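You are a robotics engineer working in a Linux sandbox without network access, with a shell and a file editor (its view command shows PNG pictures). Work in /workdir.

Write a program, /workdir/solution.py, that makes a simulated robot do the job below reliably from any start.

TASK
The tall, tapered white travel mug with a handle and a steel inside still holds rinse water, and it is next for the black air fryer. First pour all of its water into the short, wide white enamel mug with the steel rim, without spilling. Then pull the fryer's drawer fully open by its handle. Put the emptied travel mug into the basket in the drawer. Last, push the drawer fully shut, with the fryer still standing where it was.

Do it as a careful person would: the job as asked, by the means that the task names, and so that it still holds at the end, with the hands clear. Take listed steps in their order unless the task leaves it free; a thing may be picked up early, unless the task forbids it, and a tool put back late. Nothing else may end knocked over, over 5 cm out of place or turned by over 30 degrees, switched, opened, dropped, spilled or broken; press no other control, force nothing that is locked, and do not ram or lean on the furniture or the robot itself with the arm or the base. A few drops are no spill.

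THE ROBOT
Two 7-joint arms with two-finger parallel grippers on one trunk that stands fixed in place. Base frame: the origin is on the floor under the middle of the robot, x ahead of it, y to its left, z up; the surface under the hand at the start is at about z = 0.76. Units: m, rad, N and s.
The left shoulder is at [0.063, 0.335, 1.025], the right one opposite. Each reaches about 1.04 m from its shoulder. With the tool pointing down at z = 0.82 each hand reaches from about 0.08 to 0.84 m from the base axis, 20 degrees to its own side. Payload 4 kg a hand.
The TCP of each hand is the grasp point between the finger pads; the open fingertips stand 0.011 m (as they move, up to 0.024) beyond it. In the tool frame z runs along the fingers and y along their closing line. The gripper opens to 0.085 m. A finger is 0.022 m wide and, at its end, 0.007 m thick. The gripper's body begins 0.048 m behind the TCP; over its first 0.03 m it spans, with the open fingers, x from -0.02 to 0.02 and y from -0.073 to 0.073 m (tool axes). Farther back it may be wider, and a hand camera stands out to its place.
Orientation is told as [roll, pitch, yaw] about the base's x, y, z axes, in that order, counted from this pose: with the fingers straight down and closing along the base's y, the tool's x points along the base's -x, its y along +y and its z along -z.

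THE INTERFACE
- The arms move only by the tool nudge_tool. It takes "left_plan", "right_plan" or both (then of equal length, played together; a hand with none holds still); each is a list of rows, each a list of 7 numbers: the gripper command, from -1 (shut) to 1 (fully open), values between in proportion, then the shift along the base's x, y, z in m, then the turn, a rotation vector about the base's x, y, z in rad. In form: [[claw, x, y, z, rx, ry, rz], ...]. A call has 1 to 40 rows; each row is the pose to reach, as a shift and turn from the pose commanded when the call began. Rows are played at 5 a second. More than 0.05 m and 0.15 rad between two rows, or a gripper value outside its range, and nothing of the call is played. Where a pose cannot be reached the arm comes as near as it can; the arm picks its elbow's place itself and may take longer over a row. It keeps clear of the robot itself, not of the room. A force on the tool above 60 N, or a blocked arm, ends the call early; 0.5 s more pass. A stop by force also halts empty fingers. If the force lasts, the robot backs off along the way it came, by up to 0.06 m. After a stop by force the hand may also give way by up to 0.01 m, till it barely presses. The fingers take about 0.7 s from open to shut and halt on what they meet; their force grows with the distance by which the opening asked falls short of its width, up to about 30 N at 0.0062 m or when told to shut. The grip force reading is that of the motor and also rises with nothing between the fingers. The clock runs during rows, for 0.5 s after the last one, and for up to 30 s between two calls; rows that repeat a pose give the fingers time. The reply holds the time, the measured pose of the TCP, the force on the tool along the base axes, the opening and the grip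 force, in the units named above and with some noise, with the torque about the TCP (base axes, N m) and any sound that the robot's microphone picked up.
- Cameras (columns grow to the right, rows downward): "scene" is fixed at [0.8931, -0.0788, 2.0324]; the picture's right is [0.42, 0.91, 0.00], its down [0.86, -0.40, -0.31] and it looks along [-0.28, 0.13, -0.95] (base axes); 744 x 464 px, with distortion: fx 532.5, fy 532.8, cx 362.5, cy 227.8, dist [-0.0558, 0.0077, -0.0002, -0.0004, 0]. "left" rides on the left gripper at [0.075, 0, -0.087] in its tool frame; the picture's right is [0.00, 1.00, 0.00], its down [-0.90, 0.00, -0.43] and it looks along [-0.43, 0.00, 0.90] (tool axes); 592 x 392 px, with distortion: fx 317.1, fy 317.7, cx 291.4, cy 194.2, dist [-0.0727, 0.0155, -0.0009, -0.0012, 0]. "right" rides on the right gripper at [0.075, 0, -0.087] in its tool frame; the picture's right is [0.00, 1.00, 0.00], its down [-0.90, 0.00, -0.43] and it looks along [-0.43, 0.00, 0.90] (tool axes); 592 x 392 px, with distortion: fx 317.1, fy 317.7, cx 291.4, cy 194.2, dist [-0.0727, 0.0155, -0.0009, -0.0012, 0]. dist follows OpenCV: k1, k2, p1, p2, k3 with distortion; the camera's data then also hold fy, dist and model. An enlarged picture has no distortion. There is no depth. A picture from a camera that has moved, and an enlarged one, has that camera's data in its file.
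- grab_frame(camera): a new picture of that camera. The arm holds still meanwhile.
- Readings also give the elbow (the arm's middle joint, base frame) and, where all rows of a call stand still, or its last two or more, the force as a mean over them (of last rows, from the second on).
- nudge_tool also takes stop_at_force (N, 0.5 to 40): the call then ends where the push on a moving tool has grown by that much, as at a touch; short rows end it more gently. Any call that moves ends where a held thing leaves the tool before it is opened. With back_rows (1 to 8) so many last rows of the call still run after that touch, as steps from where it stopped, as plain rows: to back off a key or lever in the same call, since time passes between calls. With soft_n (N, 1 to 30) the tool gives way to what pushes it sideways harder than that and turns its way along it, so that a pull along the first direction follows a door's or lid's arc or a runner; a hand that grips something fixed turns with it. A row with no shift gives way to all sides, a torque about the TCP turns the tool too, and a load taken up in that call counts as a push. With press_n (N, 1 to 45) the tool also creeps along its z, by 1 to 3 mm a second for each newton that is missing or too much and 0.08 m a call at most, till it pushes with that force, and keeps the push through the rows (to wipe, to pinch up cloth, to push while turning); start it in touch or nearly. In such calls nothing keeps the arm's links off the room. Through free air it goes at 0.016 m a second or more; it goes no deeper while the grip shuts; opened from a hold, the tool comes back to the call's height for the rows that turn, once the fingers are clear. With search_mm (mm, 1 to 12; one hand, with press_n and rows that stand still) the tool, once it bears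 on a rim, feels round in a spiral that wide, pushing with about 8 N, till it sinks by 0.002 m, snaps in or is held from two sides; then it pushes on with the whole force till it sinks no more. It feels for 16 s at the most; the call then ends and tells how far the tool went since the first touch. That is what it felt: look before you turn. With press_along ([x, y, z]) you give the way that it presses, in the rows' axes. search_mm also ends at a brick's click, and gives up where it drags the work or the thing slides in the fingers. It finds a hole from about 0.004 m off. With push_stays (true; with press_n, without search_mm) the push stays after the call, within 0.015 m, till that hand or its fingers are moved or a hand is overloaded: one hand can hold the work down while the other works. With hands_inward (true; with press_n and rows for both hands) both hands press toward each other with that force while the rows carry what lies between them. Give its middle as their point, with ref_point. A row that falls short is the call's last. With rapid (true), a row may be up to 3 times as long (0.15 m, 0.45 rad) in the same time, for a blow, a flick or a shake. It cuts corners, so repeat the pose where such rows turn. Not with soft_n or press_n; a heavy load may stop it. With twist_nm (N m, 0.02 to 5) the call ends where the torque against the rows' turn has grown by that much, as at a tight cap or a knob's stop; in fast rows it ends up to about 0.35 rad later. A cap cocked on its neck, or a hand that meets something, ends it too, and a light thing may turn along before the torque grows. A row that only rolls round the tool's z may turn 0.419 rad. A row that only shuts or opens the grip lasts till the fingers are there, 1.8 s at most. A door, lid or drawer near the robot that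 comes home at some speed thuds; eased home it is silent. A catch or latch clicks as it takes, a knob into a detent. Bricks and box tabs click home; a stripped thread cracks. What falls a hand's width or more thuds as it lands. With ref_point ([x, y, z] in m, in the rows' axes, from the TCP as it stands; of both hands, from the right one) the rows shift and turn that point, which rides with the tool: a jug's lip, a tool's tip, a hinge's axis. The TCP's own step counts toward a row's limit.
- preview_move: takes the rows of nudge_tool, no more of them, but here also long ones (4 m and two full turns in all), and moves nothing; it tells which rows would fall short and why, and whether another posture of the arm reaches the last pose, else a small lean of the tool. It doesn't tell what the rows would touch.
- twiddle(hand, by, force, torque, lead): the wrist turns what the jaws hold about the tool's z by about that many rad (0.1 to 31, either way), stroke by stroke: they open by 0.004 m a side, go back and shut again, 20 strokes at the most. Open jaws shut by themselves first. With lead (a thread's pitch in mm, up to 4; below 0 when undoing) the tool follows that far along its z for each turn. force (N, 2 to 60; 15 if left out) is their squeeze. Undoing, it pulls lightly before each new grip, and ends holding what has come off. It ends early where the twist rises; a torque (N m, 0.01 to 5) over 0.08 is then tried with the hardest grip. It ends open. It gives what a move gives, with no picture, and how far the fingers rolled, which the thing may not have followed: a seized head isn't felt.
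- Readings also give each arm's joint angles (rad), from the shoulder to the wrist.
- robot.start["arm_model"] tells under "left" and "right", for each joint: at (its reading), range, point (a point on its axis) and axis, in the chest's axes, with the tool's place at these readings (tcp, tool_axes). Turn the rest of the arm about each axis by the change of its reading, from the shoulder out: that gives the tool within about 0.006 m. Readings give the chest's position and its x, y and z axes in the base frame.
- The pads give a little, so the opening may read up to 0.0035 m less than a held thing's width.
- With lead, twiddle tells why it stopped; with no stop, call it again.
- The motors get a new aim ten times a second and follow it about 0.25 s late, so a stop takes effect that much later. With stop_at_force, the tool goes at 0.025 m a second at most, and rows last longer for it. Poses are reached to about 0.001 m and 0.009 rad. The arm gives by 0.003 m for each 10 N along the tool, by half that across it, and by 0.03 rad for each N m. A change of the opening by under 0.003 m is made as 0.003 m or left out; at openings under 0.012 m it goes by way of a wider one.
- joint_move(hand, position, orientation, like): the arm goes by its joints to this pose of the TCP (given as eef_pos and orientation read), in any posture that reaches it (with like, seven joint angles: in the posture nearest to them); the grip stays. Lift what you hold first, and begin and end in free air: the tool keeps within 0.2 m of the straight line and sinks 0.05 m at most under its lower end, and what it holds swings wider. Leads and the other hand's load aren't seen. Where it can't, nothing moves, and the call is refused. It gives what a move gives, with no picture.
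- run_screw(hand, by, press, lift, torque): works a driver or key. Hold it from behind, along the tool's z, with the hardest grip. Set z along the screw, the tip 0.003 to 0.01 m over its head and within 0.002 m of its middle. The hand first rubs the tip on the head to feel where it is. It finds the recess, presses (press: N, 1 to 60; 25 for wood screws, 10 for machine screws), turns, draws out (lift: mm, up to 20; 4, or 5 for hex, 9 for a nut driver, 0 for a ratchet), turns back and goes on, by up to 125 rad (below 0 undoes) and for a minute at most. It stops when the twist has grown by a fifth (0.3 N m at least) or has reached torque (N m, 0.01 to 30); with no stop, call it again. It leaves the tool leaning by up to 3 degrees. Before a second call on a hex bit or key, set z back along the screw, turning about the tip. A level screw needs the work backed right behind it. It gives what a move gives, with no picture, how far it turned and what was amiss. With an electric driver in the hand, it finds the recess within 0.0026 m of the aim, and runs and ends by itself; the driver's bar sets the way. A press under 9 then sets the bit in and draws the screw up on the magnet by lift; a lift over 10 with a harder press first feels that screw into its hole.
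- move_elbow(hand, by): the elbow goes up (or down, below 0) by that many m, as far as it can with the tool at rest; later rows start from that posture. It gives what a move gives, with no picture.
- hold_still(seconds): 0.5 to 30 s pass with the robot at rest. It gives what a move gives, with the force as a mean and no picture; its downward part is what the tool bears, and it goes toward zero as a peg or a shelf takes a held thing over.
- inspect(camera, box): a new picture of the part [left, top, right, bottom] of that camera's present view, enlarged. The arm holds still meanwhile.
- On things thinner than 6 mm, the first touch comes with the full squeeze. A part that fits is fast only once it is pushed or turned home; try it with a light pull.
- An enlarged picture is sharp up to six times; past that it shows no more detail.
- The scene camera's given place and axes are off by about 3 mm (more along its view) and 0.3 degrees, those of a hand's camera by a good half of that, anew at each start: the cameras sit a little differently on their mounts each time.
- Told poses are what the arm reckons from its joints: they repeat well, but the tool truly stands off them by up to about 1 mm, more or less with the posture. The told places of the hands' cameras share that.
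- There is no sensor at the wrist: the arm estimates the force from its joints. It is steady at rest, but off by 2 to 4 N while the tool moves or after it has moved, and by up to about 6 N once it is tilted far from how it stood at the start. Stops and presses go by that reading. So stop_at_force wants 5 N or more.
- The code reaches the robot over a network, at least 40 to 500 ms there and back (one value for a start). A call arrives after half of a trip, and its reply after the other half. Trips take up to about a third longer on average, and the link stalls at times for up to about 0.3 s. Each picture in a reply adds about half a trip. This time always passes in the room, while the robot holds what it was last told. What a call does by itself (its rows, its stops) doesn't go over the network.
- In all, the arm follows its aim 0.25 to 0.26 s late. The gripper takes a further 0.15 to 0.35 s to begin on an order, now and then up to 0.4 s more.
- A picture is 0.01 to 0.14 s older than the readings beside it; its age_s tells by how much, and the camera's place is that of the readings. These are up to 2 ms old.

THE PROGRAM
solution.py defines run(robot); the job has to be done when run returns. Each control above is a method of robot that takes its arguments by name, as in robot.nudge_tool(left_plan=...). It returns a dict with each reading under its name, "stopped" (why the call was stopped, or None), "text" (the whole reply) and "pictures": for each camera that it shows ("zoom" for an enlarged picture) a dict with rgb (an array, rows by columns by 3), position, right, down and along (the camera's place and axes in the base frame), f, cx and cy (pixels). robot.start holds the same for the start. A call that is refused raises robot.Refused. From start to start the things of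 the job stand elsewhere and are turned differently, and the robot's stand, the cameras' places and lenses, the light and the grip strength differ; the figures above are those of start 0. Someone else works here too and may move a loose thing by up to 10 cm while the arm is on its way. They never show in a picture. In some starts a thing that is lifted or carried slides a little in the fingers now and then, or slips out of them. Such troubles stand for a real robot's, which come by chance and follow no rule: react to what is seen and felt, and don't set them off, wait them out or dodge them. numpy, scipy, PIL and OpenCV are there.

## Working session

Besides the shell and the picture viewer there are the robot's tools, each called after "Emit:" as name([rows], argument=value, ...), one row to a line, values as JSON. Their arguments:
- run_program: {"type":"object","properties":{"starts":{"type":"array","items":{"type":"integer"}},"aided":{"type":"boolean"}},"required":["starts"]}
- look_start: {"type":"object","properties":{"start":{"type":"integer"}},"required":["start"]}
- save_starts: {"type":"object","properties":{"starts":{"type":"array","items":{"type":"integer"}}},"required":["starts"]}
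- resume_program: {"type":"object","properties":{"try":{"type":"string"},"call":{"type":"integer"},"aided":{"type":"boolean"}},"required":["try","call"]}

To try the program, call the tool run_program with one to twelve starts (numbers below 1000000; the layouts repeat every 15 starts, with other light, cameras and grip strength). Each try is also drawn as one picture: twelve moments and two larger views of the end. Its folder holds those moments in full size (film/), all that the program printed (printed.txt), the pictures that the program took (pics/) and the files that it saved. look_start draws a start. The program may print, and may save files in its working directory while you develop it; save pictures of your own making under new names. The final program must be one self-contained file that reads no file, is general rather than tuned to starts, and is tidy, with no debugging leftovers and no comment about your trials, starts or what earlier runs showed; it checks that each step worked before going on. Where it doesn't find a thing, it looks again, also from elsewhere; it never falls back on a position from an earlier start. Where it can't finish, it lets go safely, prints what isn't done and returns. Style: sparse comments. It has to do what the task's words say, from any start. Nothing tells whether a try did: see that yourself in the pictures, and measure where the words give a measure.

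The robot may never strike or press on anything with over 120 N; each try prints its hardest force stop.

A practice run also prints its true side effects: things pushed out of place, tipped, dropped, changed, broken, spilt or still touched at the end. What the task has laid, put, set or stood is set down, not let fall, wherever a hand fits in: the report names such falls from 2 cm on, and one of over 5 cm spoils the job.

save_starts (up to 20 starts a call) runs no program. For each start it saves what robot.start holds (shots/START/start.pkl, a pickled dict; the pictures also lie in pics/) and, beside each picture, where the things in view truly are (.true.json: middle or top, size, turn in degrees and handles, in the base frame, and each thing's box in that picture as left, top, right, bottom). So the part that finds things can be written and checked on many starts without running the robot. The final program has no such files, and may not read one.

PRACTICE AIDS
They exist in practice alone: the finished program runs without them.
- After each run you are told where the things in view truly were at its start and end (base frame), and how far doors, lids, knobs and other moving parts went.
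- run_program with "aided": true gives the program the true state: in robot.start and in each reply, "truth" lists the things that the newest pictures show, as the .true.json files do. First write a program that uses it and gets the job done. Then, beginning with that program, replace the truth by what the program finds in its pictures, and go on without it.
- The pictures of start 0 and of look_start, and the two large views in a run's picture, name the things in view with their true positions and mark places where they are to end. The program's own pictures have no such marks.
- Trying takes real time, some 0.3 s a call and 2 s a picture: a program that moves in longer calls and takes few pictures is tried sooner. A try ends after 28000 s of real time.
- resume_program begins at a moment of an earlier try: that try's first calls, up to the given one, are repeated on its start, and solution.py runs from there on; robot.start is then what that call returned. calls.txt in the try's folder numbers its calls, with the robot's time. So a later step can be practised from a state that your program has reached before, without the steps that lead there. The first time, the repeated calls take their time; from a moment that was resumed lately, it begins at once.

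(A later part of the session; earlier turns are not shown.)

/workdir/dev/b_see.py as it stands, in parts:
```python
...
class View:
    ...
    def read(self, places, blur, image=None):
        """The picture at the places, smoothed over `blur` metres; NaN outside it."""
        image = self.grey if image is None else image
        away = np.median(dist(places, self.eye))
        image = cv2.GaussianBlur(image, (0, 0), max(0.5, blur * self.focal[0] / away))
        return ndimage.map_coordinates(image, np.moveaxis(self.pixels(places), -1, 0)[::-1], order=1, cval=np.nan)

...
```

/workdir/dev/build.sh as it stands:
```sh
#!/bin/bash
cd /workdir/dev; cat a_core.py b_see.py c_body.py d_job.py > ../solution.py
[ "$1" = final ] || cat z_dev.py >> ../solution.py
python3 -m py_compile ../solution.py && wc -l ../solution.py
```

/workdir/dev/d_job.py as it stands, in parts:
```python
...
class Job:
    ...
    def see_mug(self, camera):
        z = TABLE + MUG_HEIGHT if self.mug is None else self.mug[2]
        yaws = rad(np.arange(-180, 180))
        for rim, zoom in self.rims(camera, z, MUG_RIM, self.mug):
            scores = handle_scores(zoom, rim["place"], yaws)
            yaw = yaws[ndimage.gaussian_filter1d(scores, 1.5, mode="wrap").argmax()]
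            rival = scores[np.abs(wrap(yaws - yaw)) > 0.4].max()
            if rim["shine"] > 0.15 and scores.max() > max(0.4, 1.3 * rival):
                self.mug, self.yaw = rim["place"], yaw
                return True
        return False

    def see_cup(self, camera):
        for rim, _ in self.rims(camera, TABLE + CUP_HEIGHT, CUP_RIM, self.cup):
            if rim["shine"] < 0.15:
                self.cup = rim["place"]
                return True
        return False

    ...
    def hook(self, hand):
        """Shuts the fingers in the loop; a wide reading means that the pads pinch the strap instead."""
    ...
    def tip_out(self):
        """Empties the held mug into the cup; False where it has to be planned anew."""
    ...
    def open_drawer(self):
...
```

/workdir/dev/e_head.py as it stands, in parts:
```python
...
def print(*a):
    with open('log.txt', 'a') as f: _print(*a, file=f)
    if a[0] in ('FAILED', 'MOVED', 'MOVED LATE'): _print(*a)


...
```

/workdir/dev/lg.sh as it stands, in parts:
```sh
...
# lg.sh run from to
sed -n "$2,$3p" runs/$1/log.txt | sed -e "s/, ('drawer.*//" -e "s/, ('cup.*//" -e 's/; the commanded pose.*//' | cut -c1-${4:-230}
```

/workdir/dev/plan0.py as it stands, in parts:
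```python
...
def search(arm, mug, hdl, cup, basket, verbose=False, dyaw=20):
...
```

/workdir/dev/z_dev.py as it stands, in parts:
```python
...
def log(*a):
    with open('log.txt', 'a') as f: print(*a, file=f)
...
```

```bash
cd /workdir/dev; sed -i 's/rim\["shine"\] > 0.15/rim["shine"] > 0.2/; s/rim\["shine"\] < 0.15/rim["shine"] < 0.2/' d_job.py; ./build.sh
cat > sm.py <<'E'
import sys,glob,re,numpy as np
for d in sorted(glob.glob('/workdir/runs/%s_start*'%sys.argv[1]),key=lambda s:int(s.split('start')[1])):
    L=open(d+'/log.txt').read().split('\n'); T='\n'.join(L)
    tint=' '.join('%d'%round(1000*float(x)) for x in re.findall(r'< tint (\S+)',T))
    takes=''.join(h[0].upper() for h in re.findall(r'> take (\w+)',T))+':'+''.join(x[0] for x in re.findall(r'< take (\w+)',T))
    hooks=[]; 
    for m in re.finditer(r'> hook.*?< hook',T,re.S): hooks.append('/'.join('%d'%round(1e4*float(w)) for w in re.findall(r' w (\S+)',m.group(0)) if float(w)<.025))
    tips=re.findall(r'> tip_out.*?< tip_out \w+',T,re.S)
    sh=[' '.join(s[:4] for c,s in re.findall(r'(place=\[[^\]]*0\.838\]) beyond=\S+ share=(\S+)',t))+' '+t.split()[-1][0] for t in tips]
    pl=re.findall(r'room=(\S+) cost=\S+ aim=(\S+) turns=\S+ tilt=\S+ spin=(\S+) lip=(\S+) drift=(\S+)',T)
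    od=re.search(r'> open_drawer.*',T,re.S); F=0
    if od: F=max([np.linalg.norm(eval(f)) for f in re.findall(r'right \[.*?\] F (\[.*?\]) w 0.03',od.group(0))] or [0])
    print(d.split('start')[1],takes,'hook',hooks,'tint',tint,'cup',sh,'plan',[' '.join(p) for p in pl],'F%.0f'%F,'watch',T.count('> watch'),'ref',T.count('REFUSED'),'none',T.count('route none'),'short',T.count('out of reach'), [l for l in L if 'FAILED' in l][:2] or '')
E
```

```text
1043 ../solution.py
```

Emit:
run_program(starts=[1,2,3,4,5,6,7], aided=true)

```text
start 1: the program ran to its end; ended at 242 s after 130 calls; force stops 0; side effects: none; picture: runs/017_start1/film.png
truly, at the start (base frame, m): travel mug middle [0.319, 0.067, 0.822], turned -139.0 degrees; enamel mug middle [0.411, -0.096, 0.799], turned -7.0 degrees; air fryer drawer middle [0.803, 0.156, 0.864], slid to 0.0 (shut 0.0, open 0.235)
truly, at the end (base frame, m): travel mug middle [0.83, 0.227, 0.87], turned 135.0 degrees; enamel mug middle [0.411, -0.096, 0.799], turned -7.0 degrees; air fryer drawer middle [0.803, 0.155, 0.864], slid to 0.0001 (shut 0.0, open 0.235); button guard middle [0.769, 0.079, 0.956], slid to 0.0 (shut 0.0, open 0.022); basket release button middle [0.769, 0.081, 0.95], slid to -0.0 (shut 0.0, open 0.005); air fryer timer dial middle [0.796, 0.141, 1.045], turned to 0.0 degrees (shut 0.0, open 300.0); air fryer temperature dial middle [0.819, 0.189, 1.066], turned to 0.0 degrees (shut 0.0, open 240.0); basket catch middle [0.79, 0.126, 0.941], slid to -0.0 (shut 0.0, open 0.012); green silicone wrap hasp middle [0.757, 0.009, 0.774], turned to 128.0 degrees (shut 0.0, open -80.0); green silicone wrap latch bar middle [0.757, 0.011, 0.764], turned 95.0 degrees;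 green silicone wrap middle [0.766, -0.101, 0.762], its own corners [[0.83, -0.201, 0.766], [0.814, 0.008, 0.766], [0.702, -0.001, 0.766], [0.719, -0.21, 0.766]], 100% lying open; tumbler lid middle [0.592, -0.012, 0.768], turned -70.0 degrees; teal silicone wrap middle [0.871, -0.027, 0.763], its own corners [[0.809, 0.076, 0.766], [0.813, -0.132, 0.768], [0.932, -0.129, 0.766], [0.928, 0.078, 0.766]], 100% lying open; teal silicone wrap hasp middle [0.873, -0.137, 0.775], turned to 124.0 degrees (shut 0.0, open -80.0); green silicone wrap hook bar middle [0.775, -0.216, 0.764], turned 95.0 degrees; teal silicone wrap latch bar middle [0.873, -0.138, 0.765], turned -89.0 degrees
truly, parts that move: air fryer drawer slides from 0 (shut) to 235 (open) mm: 0 at the start, 0 to 235 on the way, 0.1 at the end; green silicone wrap hasp turns from 0 (shut) to -80 (open) degrees: 128 at the start, 128 to 128 on the way, 128 at the end; button guard slides from 0 (shut) to 22 (open) mm: 0 at the start, 0 to 0 on the way, 0 at the end; basket release button slides from 0 (shut) to 5 (open) mm: -0 at the start, -0 to -0 on the way, -0 at the end; air fryer timer dial turns from 0 (shut) to 300 (open) degrees: 0 at the start, 0 to 0 on the way, 0 at the end; air fryer temperature dial turns from 0 (shut) to 240 (open) degrees: 0 at the start, 0 to 0 on the way, 0 at the end; teal silicone wrap hasp turns from 0 (shut) to -80 (open) degrees: 124 at the start, 124 to 124 on the way, 124 at the end; plotter hood turns from 0 (shut) to 105 (open) degrees: -0 at the start, -0 to -0 on the way, -0 at the end
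Done.

start 2: the program ran to its end; ended at 207 s after 113 calls; force stops 0; side effects: none; picture: runs/017_start2/film.png
truly, at the start (base frame, m): travel mug middle [0.292, 0.152, 0.822], turned 53.0 degrees; enamel mug middle [0.315, -0.137, 0.799], turned 66.0 degrees; air fryer drawer middle [0.803, 0.106, 0.864], slid to 0.0 (shut 0.0, open 0.235)
truly, at the end (base frame, m): travel mug middle [0.831, 0.184, 0.87], turned 131.0 degrees; enamel mug middle [0.315, -0.137, 0.799], turned 66.0 degrees; air fryer drawer middle [0.803, 0.106, 0.864], slid to 0.0001 (shut 0.0, open 0.235); button guard middle [0.77, 0.029, 0.956], slid to 0.0 (shut 0.0, open 0.022); basket release button middle [0.771, 0.031, 0.95], slid to -0.0 (shut 0.0, open 0.005); air fryer timer dial middle [0.797, 0.091, 1.045], turned to 0.0 degrees (shut 0.0, open 300.0); air fryer temperature dial middle [0.819, 0.139, 1.066], turned to 0.0 degrees (shut 0.0, open 240.0); basket catch middle [0.79, 0.076, 0.941], slid to -0.0 (shut 0.0, open 0.012); green silicone wrap hasp middle [0.757, -0.041, 0.774], turned to 128.0 degrees (shut 0.0, open -80.0); green silicone wrap latch bar middle [0.757, -0.039, 0.764], turned 95.0 degrees; green silicone wrap middle [0.766, -0.151, 0.762], its own corners [[0.83, -0.251, 0.766], [0.814, -0.042, 0.766], [0.702, -0.051, 0.766], [0.718, -0.26, 0.766]], 100% lying open; tumbler lid middle [0.592, -0.062, 0.768], turned -70.0 degrees; teal silicone wrap middle [0.871, -0.077, 0.763], its own corners [[0.809, 0.026, 0.766], [0.813, -0.182, 0.768], [0.932, -0.179, 0.766], [0.928, 0.028, 0.766]], 100% lying open; teal silicone wrap hasp middle [0.873, -0.187, 0.775], turned to 124.0 degrees (shut 0.0, open -80.0); green silicone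 wrap hook bar middle [0.775, -0.266, 0.764], turned 95.0 degrees; teal silicone wrap latch bar middle [0.873, -0.188, 0.765], turned -89.0 degrees
truly, parts that move: air fryer drawer slides from 0 (shut) to 235 (open) mm: 0 at the start, 0 to 235 on the way, 0.1 at the end; air fryer timer dial turns from 0 (shut) to 300 (open) degrees: 0 at the start, 0 to 0 on the way, 0 at the end; button guard slides from 0 (shut) to 22 (open) mm: 0 at the start, 0 to 0 on the way, 0 at the end; basket release button slides from 0 (shut) to 5 (open) mm: -0 at the start, -0 to -0 on the way, -0 at the end; tape drum turns from 0 (shut) to 360 (open) degrees: -0 at the start, -0 to -0 on the way, -0 at the end; teal silicone wrap hasp turns from 0 (shut) to -80 (open) degrees: 124 at the start, 124 to 124 on the way, 124 at the end; plotter hood turns from 0 (shut) to 105 (open) degrees: -0 at the start, -0 to -0 on the way, -0 at the end; green silicone wrap hasp turns from 0 (shut) to -80 (open) degrees: 128 at the start, 128 to 128 on the way, 128 at the end
Done.

start 3: the program ran to its end; ended at 261 s after 118 calls; force stops 0; side effects: none; picture: runs/017_start3/film.png
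truly, at the start (base frame, m): travel mug middle [0.469, 0.184, 0.822], turned -92.0 degrees; enamel mug middle [0.243, -0.128, 0.799], turned 101.0 degrees; air fryer drawer middle [0.803, 0.156, 0.864], slid to 0.0 (shut 0.0, open 0.235)
truly, at the end (base frame, m): travel mug middle [0.83, 0.231, 0.87], turned 135.0 degrees; enamel mug middle [0.243, -0.128, 0.799], turned 101.0 degrees; air fryer drawer middle [0.803, 0.156, 0.864], slid to 0.0002 (shut 0.0, open 0.235); button guard middle [0.771, 0.079, 0.956], slid to 0.0 (shut 0.0, open 0.022); basket release button middle [0.771, 0.081, 0.95], slid to -0.0 (shut 0.0, open 0.005); basket catch middle [0.79, 0.126, 0.941], slid to -0.0 (shut 0.0, open 0.012); green silicone wrap hasp middle [0.757, 0.009, 0.774], turned to 128.0 degrees (shut 0.0, open -80.0); green silicone wrap latch bar middle [0.757, 0.011, 0.764], turned 95.0 degrees; green silicone wrap middle [0.766, -0.101, 0.762], its own corners [[0.83, -0.201, 0.766], [0.814, 0.008, 0.766], [0.702, -0.001, 0.766], [0.719, -0.21, 0.766]], 100% lying open; air fryer timer dial middle [0.797, 0.141, 1.045], turned to 0.0 degrees (shut 0.0, open 300.0); tumbler lid middle [0.592, -0.012, 0.768], turned -70.0 degrees; teal silicone wrap middle [0.871, -0.027, 0.763], its own corners [[0.809, 0.076, 0.766], [0.813, -0.132, 0.768], [0.932, -0.129, 0.766], [0.928, 0.078, 0.766]], 100% lying open; teal silicone wrap hasp middle [0.873, -0.137, 0.775], turned to 124.0 degrees (shut 0.0, open -80.0); air fryer temperature dial middle [0.819, 0.189, 1.066], turned to 0.0 degrees (shut 0.0, open 240.0); teal silicone wrap latch bar middle [0.873, -0.138, 0.765], turned -89.0 degrees; green silicone wrap hook bar middle [0.775, -0.216, 0.764], turned 95.0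 degrees
truly, parts that move: air fryer drawer slides from 0 (shut) to 235 (open) mm: 0 at the start, 0 to 235 on the way, 0.2 at the end; air fryer timer dial turns from 0 (shut) to 300 (open) degrees: 0 at the start, 0 to 0 on the way, 0 at the end; air fryer temperature dial turns from 0 (shut) to 240 (open) degrees: 0 at the start, 0 to 0 on the way, 0 at the end; button guard slides from 0 (shut) to 22 (open) mm: 0 at the start, 0 to 0 on the way, 0 at the end; basket release button slides from 0 (shut) to 5 (open) mm: -0 at the start, -0 to -0 on the way, -0 at the end; green silicone wrap hasp turns from 0 (shut) to -80 (open) degrees: 128 at the start, 128 to 128 on the way, 128 at the end; teal silicone wrap hasp turns from 0 (shut) to -80 (open) degrees: 124 at the start, 124 to 124 on the way, 124 at the end; tape drum turns from 0 (shut) to 360 (open) degrees: -0 at the start, -0 to -0 on the way, -0 at the end
Done.

start 4: the program ran to its end; ended at 215 s after 134 calls; force stops 0; side effects: none; picture: runs/017_start4/film.png
truly, at the start (base frame, m): travel mug middle [0.344, 0.013, 0.822], turned 84.0 degrees; enamel mug middle [0.367, -0.15, 0.799], turned -167.0 degrees; air fryer drawer middle [0.853, 0.156, 0.864], slid to 0.0 (shut 0.0, open 0.235)
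truly, at the end (base frame, m): travel mug middle [0.878, 0.224, 0.87], turned 156.0 degrees; enamel mug middle [0.367, -0.15, 0.799], turned -167.0 degrees; air fryer drawer middle [0.853, 0.156, 0.864], slid to 0.0001 (shut 0.0, open 0.235); button guard middle [0.82, 0.08, 0.956], slid to 0.0 (shut 0.0, open 0.022); basket release button middle [0.82, 0.081, 0.95], slid to -0.0 (shut 0.0, open 0.005); basket catch middle [0.84, 0.126, 0.941], slid to -0.0 (shut 0.0, open 0.012); green silicone wrap hasp middle [0.807, 0.009, 0.774], turned to 128.0 degrees (shut 0.0, open -80.0); air fryer timer dial middle [0.847, 0.141, 1.045], turned to 0.0 degrees (shut 0.0, open 300.0); green silicone wrap latch bar middle [0.807, 0.011, 0.764], turned 95.0 degrees; green silicone wrap middle [0.816, -0.101, 0.762], its own corners [[0.88, -0.201, 0.766], [0.864, 0.008, 0.766], [0.752, -0.001, 0.766], [0.769, -0.21, 0.766]], 100% lying open; tumbler lid middle [0.642, -0.012, 0.768], turned -70.0 degrees; teal silicone wrap middle [0.921, -0.027, 0.763], its own corners [[0.859, 0.076, 0.766], [0.863, -0.132, 0.768], [0.982, -0.129, 0.766], [0.978, 0.078, 0.766]], 100% lying open; teal silicone wrap hasp middle [0.923, -0.137, 0.775], turned to 124.0 degrees (shut 0.0, open -80.0); green silicone wrap hook bar middle [0.825, -0.216, 0.764], turned 95.0 degrees; air fryer temperature dial middle [0.869, 0.189, 1.066], turned to 0.0 degrees (shut 0.0, open 240.0); teal silicone wrap latch bar middle [0.923, -0.138, 0.765], turned -89.0 degrees
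truly, parts that move: air fryer drawer slides from 0 (shut) to 235 (open) mm: 0 at the start, 0 to 235 on the way, 0.1 at the end; button guard slides from 0 (shut) to 22 (open) mm: 0 at the start, 0 to 0 on the way, 0 at the end; air fryer timer dial turns from 0 (shut) to 300 (open) degrees: 0 at the start, 0 to 0 on the way, 0 at the end; basket release button slides from 0 (shut) to 5 (open) mm: -0 at the start, -0 to -0 on the way, -0 at the end; air fryer temperature dial turns from 0 (shut) to 240 (open) degrees: 0 at the start, 0 to 0 on the way, 0 at the end; green silicone wrap hasp turns from 0 (shut) to -80 (open) degrees: 128 at the start, 128 to 128 on the way, 128 at the end; teal silicone wrap hasp turns from 0 (shut) to -80 (open) degrees: 124 at the start, 124 to 124 on the way, 124 at the end; basket catch slides from 0 (shut) to 12 (open) mm: -0 at the start, -0 to -0 on the way, -0 at the end
Done.

start 5: the program ran to its end; ended at 172 s after 101 calls; force stops 0; side effects: none; picture: runs/017_start5/film.png
truly, at the start (base frame, m): travel mug middle [0.321, 0.002, 0.822], turned -85.0 degrees; enamel mug middle [0.415, -0.366, 0.799], turned -95.0 degrees; air fryer drawer middle [0.803, 0.156, 0.864], slid to 0.0 (shut 0.0, open 0.235)
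truly, at the end (base frame, m): travel mug middle [0.832, 0.23, 0.87], turned 135.0 degrees; enamel mug middle [0.415, -0.366, 0.799], turned -95.0 degrees; air fryer drawer middle [0.803, 0.156, 0.864], slid to 0.0 (shut 0.0, open 0.235); button guard middle [0.77, 0.08, 0.956], slid to 0.0 (shut 0.0, open 0.022); basket release button middle [0.771, 0.081, 0.95], slid to -0.0 (shut 0.0, open 0.005); air fryer timer dial middle [0.797, 0.142, 1.045], turned to 0.0 degrees (shut 0.0, open 300.0); air fryer temperature dial middle [0.819, 0.189, 1.066], turned to 0.0 degrees (shut 0.0, open 240.0); basket catch middle [0.79, 0.126, 0.941], slid to -0.0 (shut 0.0, open 0.012); green silicone wrap hasp middle [0.757, 0.009, 0.774], turned to 128.0 degrees (shut 0.0, open -80.0); green silicone wrap latch bar middle [0.757, 0.011, 0.764], turned 95.0 degrees; green silicone wrap middle [0.766, -0.101, 0.762], its own corners [[0.83, -0.201, 0.766], [0.814, 0.008, 0.766], [0.702, -0.001, 0.766], [0.719, -0.21, 0.766]], 100% lying open; tumbler lid middle [0.592, -0.012, 0.768], turned -70.0 degrees; teal silicone wrap middle [0.871, -0.027, 0.763], its own corners [[0.809, 0.076, 0.766], [0.813, -0.132, 0.768], [0.932, -0.129, 0.766], [0.928, 0.078, 0.766]], 100% lying open; teal silicone wrap hasp middle [0.873, -0.137, 0.775], turned to 124.0 degrees (shut 0.0, open -80.0); green silicone wrap hook bar middle [0.775, -0.216, 0.764], turned 95.0 degrees; teal silicone wrap latch bar middle [0.873, -0.138, 0.765], turned -89.0 degrees
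truly, parts that move: air fryer drawer slides from 0 (shut) to 235 (open) mm: 0 at the start, 0 to 235 on the way, 0 at the end; air fryer timer dial turns from 0 (shut) to 300 (open) degrees: 0 at the start, 0 to 0 on the way, 0 at the end; button guard slides from 0 (shut) to 22 (open) mm: 0 at the start, 0 to 0 on the way, 0 at the end; basket release button slides from 0 (shut) to 5 (open) mm: -0 at the start, -0 to -0 on the way, -0 at the end; air fryer temperature dial turns from 0 (shut) to 240 (open) degrees: 0 at the start, 0 to 0 on the way, 0 at the end; green silicone wrap hasp turns from 0 (shut) to -80 (open) degrees: 128 at the start, 128 to 128 on the way, 128 at the end; teal silicone wrap hasp turns from 0 (shut) to -80 (open) degrees: 124 at the start, 124 to 124 on the way, 124 at the end; basket catch slides from 0 (shut) to 12 (open) mm: -0 at the start, -0 to -0 on the way, -0 at the end
Done.

start 6: the program ran to its end; ended at 195 s after 106 calls; force stops 0; side effects: none; picture: runs/017_start6/film.png
truly, at the start (base frame, m): travel mug middle [0.472, 0.116, 0.822], turned 129.0 degrees; enamel mug middle [0.294, -0.285, 0.799], turned 9.0 degrees; air fryer drawer middle [0.853, 0.206, 0.864], slid to 0.0 (shut 0.0, open 0.235)
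truly, at the end (base frame, m): travel mug middle [0.881, 0.279, 0.87], turned 140.0 degrees; enamel mug middle [0.294, -0.285, 0.799], turned 9.0 degrees; air fryer drawer middle [0.853, 0.206, 0.864], slid to 0.0 (shut 0.0, open 0.235); button guard middle [0.82, 0.13, 0.956], slid to 0.0 (shut 0.0, open 0.022); basket release button middle [0.82, 0.131, 0.95], slid to -0.0 (shut 0.0, open 0.005); air fryer timer dial middle [0.847, 0.191, 1.045], turned to 0.0 degrees (shut 0.0, open 300.0); air fryer temperature dial middle [0.869, 0.239, 1.066], turned to 0.0 degrees (shut 0.0, open 240.0); basket catch middle [0.84, 0.176, 0.941], slid to -0.0 (shut 0.0, open 0.012); green silicone wrap hasp middle [0.807, 0.059, 0.774], turned to 128.0 degrees (shut 0.0, open -80.0); green silicone wrap latch bar middle [0.807, 0.061, 0.764], turned 95.0 degrees; green silicone wrap middle [0.816, -0.051, 0.762], its own corners [[0.88, -0.151, 0.766], [0.864, 0.058, 0.766], [0.752, 0.049, 0.766], [0.769, -0.16, 0.766]], 100% lying open; tumbler lid middle [0.642, 0.038, 0.768], turned -70.0 degrees; teal silicone wrap middle [0.921, 0.023, 0.763], its own corners [[0.859, 0.126, 0.766], [0.863, -0.082, 0.768], [0.982, -0.079, 0.766], [0.978, 0.128, 0.766]], 100% lying open; teal silicone wrap hasp middle [0.923, -0.087, 0.775], turned to 124.0 degrees (shut 0.0, open -80.0); green silicone wrap hook bar middle [0.825, -0.166, 0.764], turned 95.0 degrees; teal silicone wrap latch bar middle [0.923, -0.088, 0.765], turned -89.0 degrees
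truly, parts that move: air fryer drawer slides from 0 (shut) to 235 (open) mm: 0 at the start, 0 to 235 on the way, 0 at the end; button guard slides from 0 (shut) to 22 (open) mm: 0 at the start, 0 to 0 on the way, 0 at the end; basket release button slides from 0 (shut) to 5 (open) mm: -0 at the start, -0 to -0 on the way, -0 at the end; air fryer timer dial turns from 0 (shut) to 300 (open) degrees: 0 at the start, 0 to 0 on the way, 0 at the end; air fryer temperature dial turns from 0 (shut) to 240 (open) degrees: 0 at the start, 0 to 0 on the way, 0 at the end; green silicone wrap hasp turns from 0 (shut) to -80 (open) degrees: 128 at the start, 128 to 128 on the way, 128 at the end; teal silicone wrap hasp turns from 0 (shut) to -80 (open) degrees: 124 at the start, 124 to 124 on the way, 124 at the end; basket catch slides from 0 (shut) to 12 (open) mm: -0 at the start, -0 to -0 on the way, -0 at the end
Done.

start 7: the program ran to its end; ended at 167 s after 106 calls; force stops 0; side effects: none; picture: runs/017_start7/film.png
truly, at the start (base frame, m): travel mug middle [0.349, -0.1, 0.822], turned -63.0 degrees; enamel mug middle [0.287, -0.355, 0.799], turned -162.0 degrees; air fryer drawer middle [0.803, 0.206, 0.864], slid to 0.0 (shut 0.0, open 0.235)
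truly, at the end (base frame, m): travel mug middle [0.836, 0.281, 0.87], turned 138.0 degrees; enamel mug middle [0.287, -0.355, 0.799], turned -162.0 degrees; air fryer drawer middle [0.803, 0.206, 0.864], slid to 0.0 (shut 0.0, open 0.235); button guard middle [0.771, 0.129, 0.956], slid to 0.0 (shut 0.0, open 0.022); basket release button middle [0.771, 0.13, 0.95], slid to -0.0 (shut 0.0, open 0.005); basket catch middle [0.791, 0.176, 0.941], slid to -0.0 (shut 0.0, open 0.012); green silicone wrap hasp middle [0.757, 0.059, 0.774], turned to 128.0 degrees (shut 0.0, open -80.0); air fryer timer dial middle [0.797, 0.191, 1.045], turned to 0.0 degrees (shut 0.0, open 300.0); green silicone wrap latch bar middle [0.757, 0.061, 0.764], turned 95.0 degrees; green silicone wrap middle [0.766, -0.051, 0.762], its own corners [[0.83, -0.151, 0.766], [0.814, 0.058, 0.766], [0.702, 0.049, 0.766], [0.719, -0.16, 0.766]], 100% lying open; tumbler lid middle [0.592, 0.038, 0.768], turned -70.0 degrees; teal silicone wrap middle [0.871, 0.023, 0.763], its own corners [[0.809, 0.126, 0.766], [0.813, -0.082, 0.768], [0.932, -0.079, 0.766], [0.928, 0.128, 0.766]], 100% lying open; air fryer temperature dial middle [0.819, 0.239, 1.066], turned to 0.0 degrees (shut 0.0, open 240.0); teal silicone wrap hasp middle [0.873, -0.087, 0.775], turned to 124.0 degrees (shut 0.0, open -80.0); teal silicone wrap latch bar middle [0.873, -0.088, 0.765], turned -89.0 degrees; green silicone wrap hook bar middle [0.775, -0.166, 0.764], turned 95.0 degrees
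truly, parts that move: air fryer drawer slides from 0 (shut) to 235 (open) mm: 0 at the start, 0 to 235 on the way, 0 at the end; button guard slides from 0 (shut) to 22 (open) mm: 0 at the start, 0 to 0 on the way, 0 at the end; basket release button slides from 0 (shut) to 5 (open) mm: -0 at the start, -0 to -0 on the way, -0 at the end; air fryer timer dial turns from 0 (shut) to 300 (open) degrees: 0 at the start, 0 to 0 on the way, 0 at the end; air fryer temperature dial turns from 0 (shut) to 240 (open) degrees: 0 at the start, 0 to 0 on the way, 0 at the end; green silicone wrap hasp turns from 0 (shut) to -80 (open) degrees: 128 at the start, 128 to 128 on the way, 128 at the end; teal silicone wrap hasp turns from 0 (shut) to -80 (open) degrees: 124 at the start, 124 to 124 on the way, 124 at the end; basket catch slides from 0 (shut) to 12 (open) mm: -0 at the start, -0 to -0 on the way, -0 at the end
Done.
```

```bash
cd /workdir; python3 dev/sm.py 017
```

```text
1 LLL:TFT hook ['130', '130'] tint 55 53 51 9 9 9 13 10 -9 cup ['0.98 0.69 0.72 T'] plan ['0.796 80 40 0 0'] F6 watch 5 ref 1 none 1 short 0 
2 LLL:TFT hook ['129', '129'] tint 44 43 52 6 7 2 0 2 -4 cup ['0.95 0.87 0.95 T'] plan ['0.794 340 107 0 40'] F11 watch 5 ref 0 none 0 short 0 
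3 LL:TT hook ['128', '128'] tint 38 36 51 4 4 2 4 2 -7 cup ['0.97 0.81 0.90 T'] plan ['0.639 100 13 0 -40'] F5 watch 5 ref 1 none 28 short 0 
4 RLL:TFT hook ['157/129', '129'] tint 52 52 53 10 10 7 12 10 -7 cup ['0.90 0.95 0.98 T'] plan ['0.789 80 176 0 40'] F6 watch 6 ref 0 none 0 short 0 
5 RL:TT hook ['128', '128'] tint 47 47 53 11 10 5 6 4 -8 cup ['0.97 0.93 0.95 T'] plan ['0.804 100 5 0 0'] F8 watch 5 ref 0 none 0 short 0 
6 RL:TT hook ['128', '128'] tint 51 49 50 6 6 9 11 9 -5 cup ['0.90 0.94 0.95 T'] plan ['0.442 120 171 -30 0'] F9 watch 5 ref 0 none 8 short 0 
7 RL:TT hook ['127', '127'] tint 51 50 54 10 11 13 11 5 -9 cup ['0.56 0.57 0.96 0.98 T'] plan ['0.656 60 -57 0 0'] F6 watch 5 ref 0 none 0 short 0 
```

```bash
cd /workdir; f() { grep -v insp | sed -e 's/; the commanded pose.*//' -e 's/(e \[.*//' | cut -c1-170; }; for s in 1 2 4; do echo == $s; awk '/^> load/{p=1} p' runs/017_start$s/log.txt | awk '/come_down/{q=1} q{print} /< take/{exit}' | f; done; echo; grep -n -B3 -A3 REFUSED runs/017_start{1,3}/log.txt | f | cut -d/ -f3- ; grep -n -E 'route|watch|take|plan' runs/017_start3/log.txt | uniq -f1 -c | cut -c1-150 | head -40
```

```text
== 1
> come_down left
  # 87 grab left ((t [0.3302, 0.0788, 0.884] 0.524 0) 
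< fit {place=[0.3271, 0.0774, 0.884] beyond=0.000 share=1.000 shine=0.548} 0.0s
< handle 0.524 0.81/0.17 0.0s
  # 89 177.5 nudge left [0.2775, 0.0492, 0.9173] F [2.4, -0.5, 0.5] w 0.0403  
  # 90 grab left ((t [0.3942, 0.0166, 0.884] 0.384 0) 
< fit {place=[0.39, 0.0164, 0.884] beyond=0.002 share=0.533 shine=0.657} 0.0s
< fit None 0.0s
< come_down False 0.3s
  # 93 180.1 nudge left [0.2775, 0.0492, 0.9176] F [2.4, -0.5, 0.4] w 0.0403  
  # 94 181.5 nudge left [0.2775, 0.0496, 0.9775] F [3.1, 2.7, 0.6] w 0.0403  
> find the travel mug
  # 95 grab left ((t [0.3942, 0.0166, 0.884] 0.384 0) 
< fit {place=[0.3914, 0.0161, 0.884] beyond=-0.000 share=0.817 shine=0.509} 0.0s
< handle 0.419 0.84/0.25 0.0s
< find None 0.1s
< take False 0.4s
== 2
> come_down left
  # 71 grab left ((t [0.2818, 0.1352, 0.884] -2.618 0) 
< fit {place=[0.2821, 0.1326, 0.884] beyond=0.002 share=1.000 shine=0.502} 0.0s
< handle -2.618 0.65/0.18 0.0s
  # 73 141.2 nudge left [0.3307, 0.1624, 0.9168] F [0.2, -0.9, -1.0] w 0.0403  
  # 74 grab left ((t [0.2557, 0.1815, 0.884] -2.635 0) 
< fit {place=[0.2566, 0.178, 0.884] beyond=0.002 share=0.942 shine=0.609} 0.0s
< handle -2.618 0.52/0.15 0.0s
< come_down False 0.3s
  # 76 142.9 nudge left [0.3308, 0.1624, 0.9171] F [0.2, -0.9, -0.9] w 0.0403  
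  # 77 144.3 nudge left [0.3306, 0.1623, 0.978] F [-0.5, -1.9, -3.4] w 0.0403  
> find the travel mug
  # 78 grab left ((t [0.2557, 0.1815, 0.884] -2.635 0) 
< fit {place=[0.2567, 0.1783, 0.884] beyond=0.001 share=0.958 shine=0.596} 0.0s
< handle -2.618 0.78/0.16 0.0s
< find None 0.1s
< take False 0.5s
== 4
> come_down left
  # 82 grab left ((t [0.3415, -0.005, 0.884] 0.000 0) 
< fit {place=[0.3384, -0.0069, 0.884] beyond=-0.001 share=0.975 shine=0.525} 0.0s
< handle -0.017 0.84/0.31 0.0s
  # 84 154.0 nudge left [0.2819, -0.0058, 0.917] F [-0.9, -0.3, -0.1] w 0.04  
  # 85 grab left ((t [0.3855, -0.038, 0.884] 0.000 0) 
< fit {place=[0.3829, -0.039, 0.884] beyond=-0.000 share=0.508 shine=0.462} 0.0s
< fit None 0.0s
< fit {place=[0.3392, 0.0033, 0.884] beyond=-0.016 share=0.242 shine=-0.157} 0.0s
< come_down False 0.3s
  # 89 155.6 nudge left [0.282, -0.006, 0.9174] F [-0.8, -0.3, -0.2] w 0.04  
  # 90 156.8 nudge left [0.2818, -0.0059, 0.9769] F [-0.6, -0.1, 0.2] w 0.04  
> find the travel mug
  # 91 grab left ((t [0.3855, -0.038, 0.884] 0.000 0) 
< fit {place=[0.3828, -0.039, 0.884] beyond=0.000 share=0.675 shine=0.427} 0.0s
< fit {place=[0.3703, -0.1203, 0.884] beyond=0.041 share=0.817 shine=-0.184} 0.0s
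< fit None 0.0s
< fit None 0.0s
  # 96 grab scene ((t [0.3855, -0.038, 0.884] 0.000 0) 
> watch left
< plan {room=0.600 cost=0.355 around=200 slant=20 away=0.380 roll=180 swivel=0 flip=0.000 score=0.245} 0.0s
< route len 0.70 direct 0.70 0.1s
  # 97 159.8 joint left [0.3502, -0.0099, 1.0599] F [-1.3, -0.1, -1.0] w 0.04  
  # 98 161.5 joint left [0.3981, 0.0149, 1.1479] F [-0.4, 0.9, -0.5] w 0.04  
< watch True 0.2s
  # 99 grab left ((t [0.3855, -0.038, 0.884] 0.000 0) 
< fit {place=[0.3821, -0.0405, 0.884] beyond=-0.001 share=0.958 shine=0.461} 0.0s
< handle 0.017 0.67/0.44 0.0s
< find None 0.5s
< take False 0.9s

log.txt-111-  # 51 92.9 joint right [0.0286, -0.1825, 1.2072] F [0.2, 0.1, -2.6] w 0.0853  
log.txt-112-  # 52 96.2 joint right [0.0472, -0.1986, 1.4594] F [1.2, 1.2, -3.4] w 0.0853  
log.txt-113-  # 53 99.8 joint right [0.1105, -0.4366, 1.6903] F [-0.2, 0.9, -3.2] w 0.0853  
log.txt:114:  # 54 joint_move REFUSED it found no way there; nothing moved
log.txt-115-< route len 1.52 direct 1.40 0.0s
log.txt-116-  # 55 102.9 joint right [0.4044, -0.4087, 1.5618] F [0.2, -0.3, -0.5] w 0.0853  
log.txt-117-  # 56 106.2 joint right [0.5484, -0.1398, 1.1224] F [0.7, 0.7, -0.7] w 0.0853  
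--
log.txt-140-< route len 6.21 direct 5.06 0.0s
log.txt-141-  # 53 105.0 joint right [-0.029, -0.2031, 1.148] F [0.5, -0.7, -1.0] w 0.0853  
log.txt-142-  # 54 107.5 joint right [0.0058, -0.2291, 1.256] F [-1.7, -1.0, 0.9] w 0.0853  
log.txt:143:  # 55 joint_move REFUSED it found no way there; nothing moved
log.txt-144-< route len 4.66 direct 4.66 0.0s
log.txt-145-  # 56 110.9 joint right [0.1516, -0.1229, 1.3807] F [1.4, -0.1, -2.0] w 0.0853  
log.txt-146-  # 57 113.8 joint right [0.2956, -0.2043, 1.5734] F [1.0, -0.7, -2.1] w 0.0853  
      1 22:< plan {yaw=1.553 room=0.686 cost=0.254 swivel=40 flip=1.000 aim=100 turns=0.000 tilt=0.000 spin=11 lip=0 drift=-40 score=0.432} 0.0s
      1 23:< plan {yaw=1.553 room=0.515 cost=0.207 swivel=-60 flip=0.000 aim=0 turns=0.000 tilt=0.000 spin=-89 lip=0 drift=0 score=0.309} 0.0s
      1 24:> watch right
      1 25:< plan {room=0.011 cost=0.767 around=20 slant=50 away=0.500 roll=60 swivel=0 flip=0.000 score=-0.756} 0.0s
      1 26:< route len 2.25 direct 2.25 0.0s
      1 35:< watch True 0.2s
      1 36:> take left
      1 38:< route len 3.34 direct 3.34 0.0s
      1 72:< take True 0.4s
      1 79:< plan {yaw=1.521 room=0.639 cost=0.179 aim=100 turns=0.000 tilt=0.000 spin=13 lip=0 drift=-40 score=0.459} 0.0s
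      1 80:> watch right
      1 81:< plan {room=0.049 cost=0.627 around=20 slant=50 away=0.500 roll=60 swivel=0 flip=0.000 score=-0.578} 0.0s
      1 82:< route len 0.09 direct 0.09 0.1s
      1 85:< watch True 0.2s
      1 108:< plan {room=1.000 cost=0.000 lean=0.960 swivel=0 flip=1.000 score=1.000} 0.0s
      1 109:< plan {yaw=1.747 room=0.681 cost=-0.899 spot=1.000 aim=330 turns=0.000 tilt=0.000 spin=-130 score=1.579} 0.0s
      1 110:> watch right
      1 111:< plan {room=0.600 cost=0.932 around=100 slant=50 away=0.640 roll=60 swivel=-30 flip=0.000 score=-0.332} 0.0s
      3 112:< route none 0.1s
      1 115:< route none 0.0s
      3 116:< route none 0.1s
     13 119:< route none 0.0s
      6 132:< route none 0.1s
      2 138:< route none 0.0s
      1 140:< route len 6.21 direct 5.06 0.0s
      1 144:< route len 4.66 direct 4.66 0.0s
      1 153:< watch True 1.6s
      1 170:< plan {room=1.000 cost=0.000 lean=0.960 swivel=0 flip=1.000 score=1.000} 0.0s
      1 171:> watch left
      1 172:< plan {room=0.600 cost=0.392 around=40 slant=20 away=0.380 roll=60 swivel=30 flip=1.000 score=0.208} 0.0s
      1 173:< route len 0.59 direct 0.59 0.1s
      1 176:< watch True 0.2s
      1 178:< route len 1.27 direct 1.27 0.0s
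      1 191:< plan {yaw=-0.506 room=1.000 cost=0.011 swivel=0 flip=0.000 aim=-45 turns=0.000 tilt=0.349 spin=-16 score=0.989} 0.0s
      1 192:> take left
      1 194:< route len 2.32 direct 2.32 0.0s
      1 222:< take True 0.4s
      1 223:< plan {yaw=-0.504 room=1.000 cost=0.012 aim=-45 turns=0.000 tilt=0.349 spin=-17 score=0.988} 0.0s
      1 233:> watch left
      1 234:< plan {room=0.600 cost=0.315 around=0 slant=20 away=0.380 roll=60 swivel=0 flip=0.000 score=0.285} 0.0s
```

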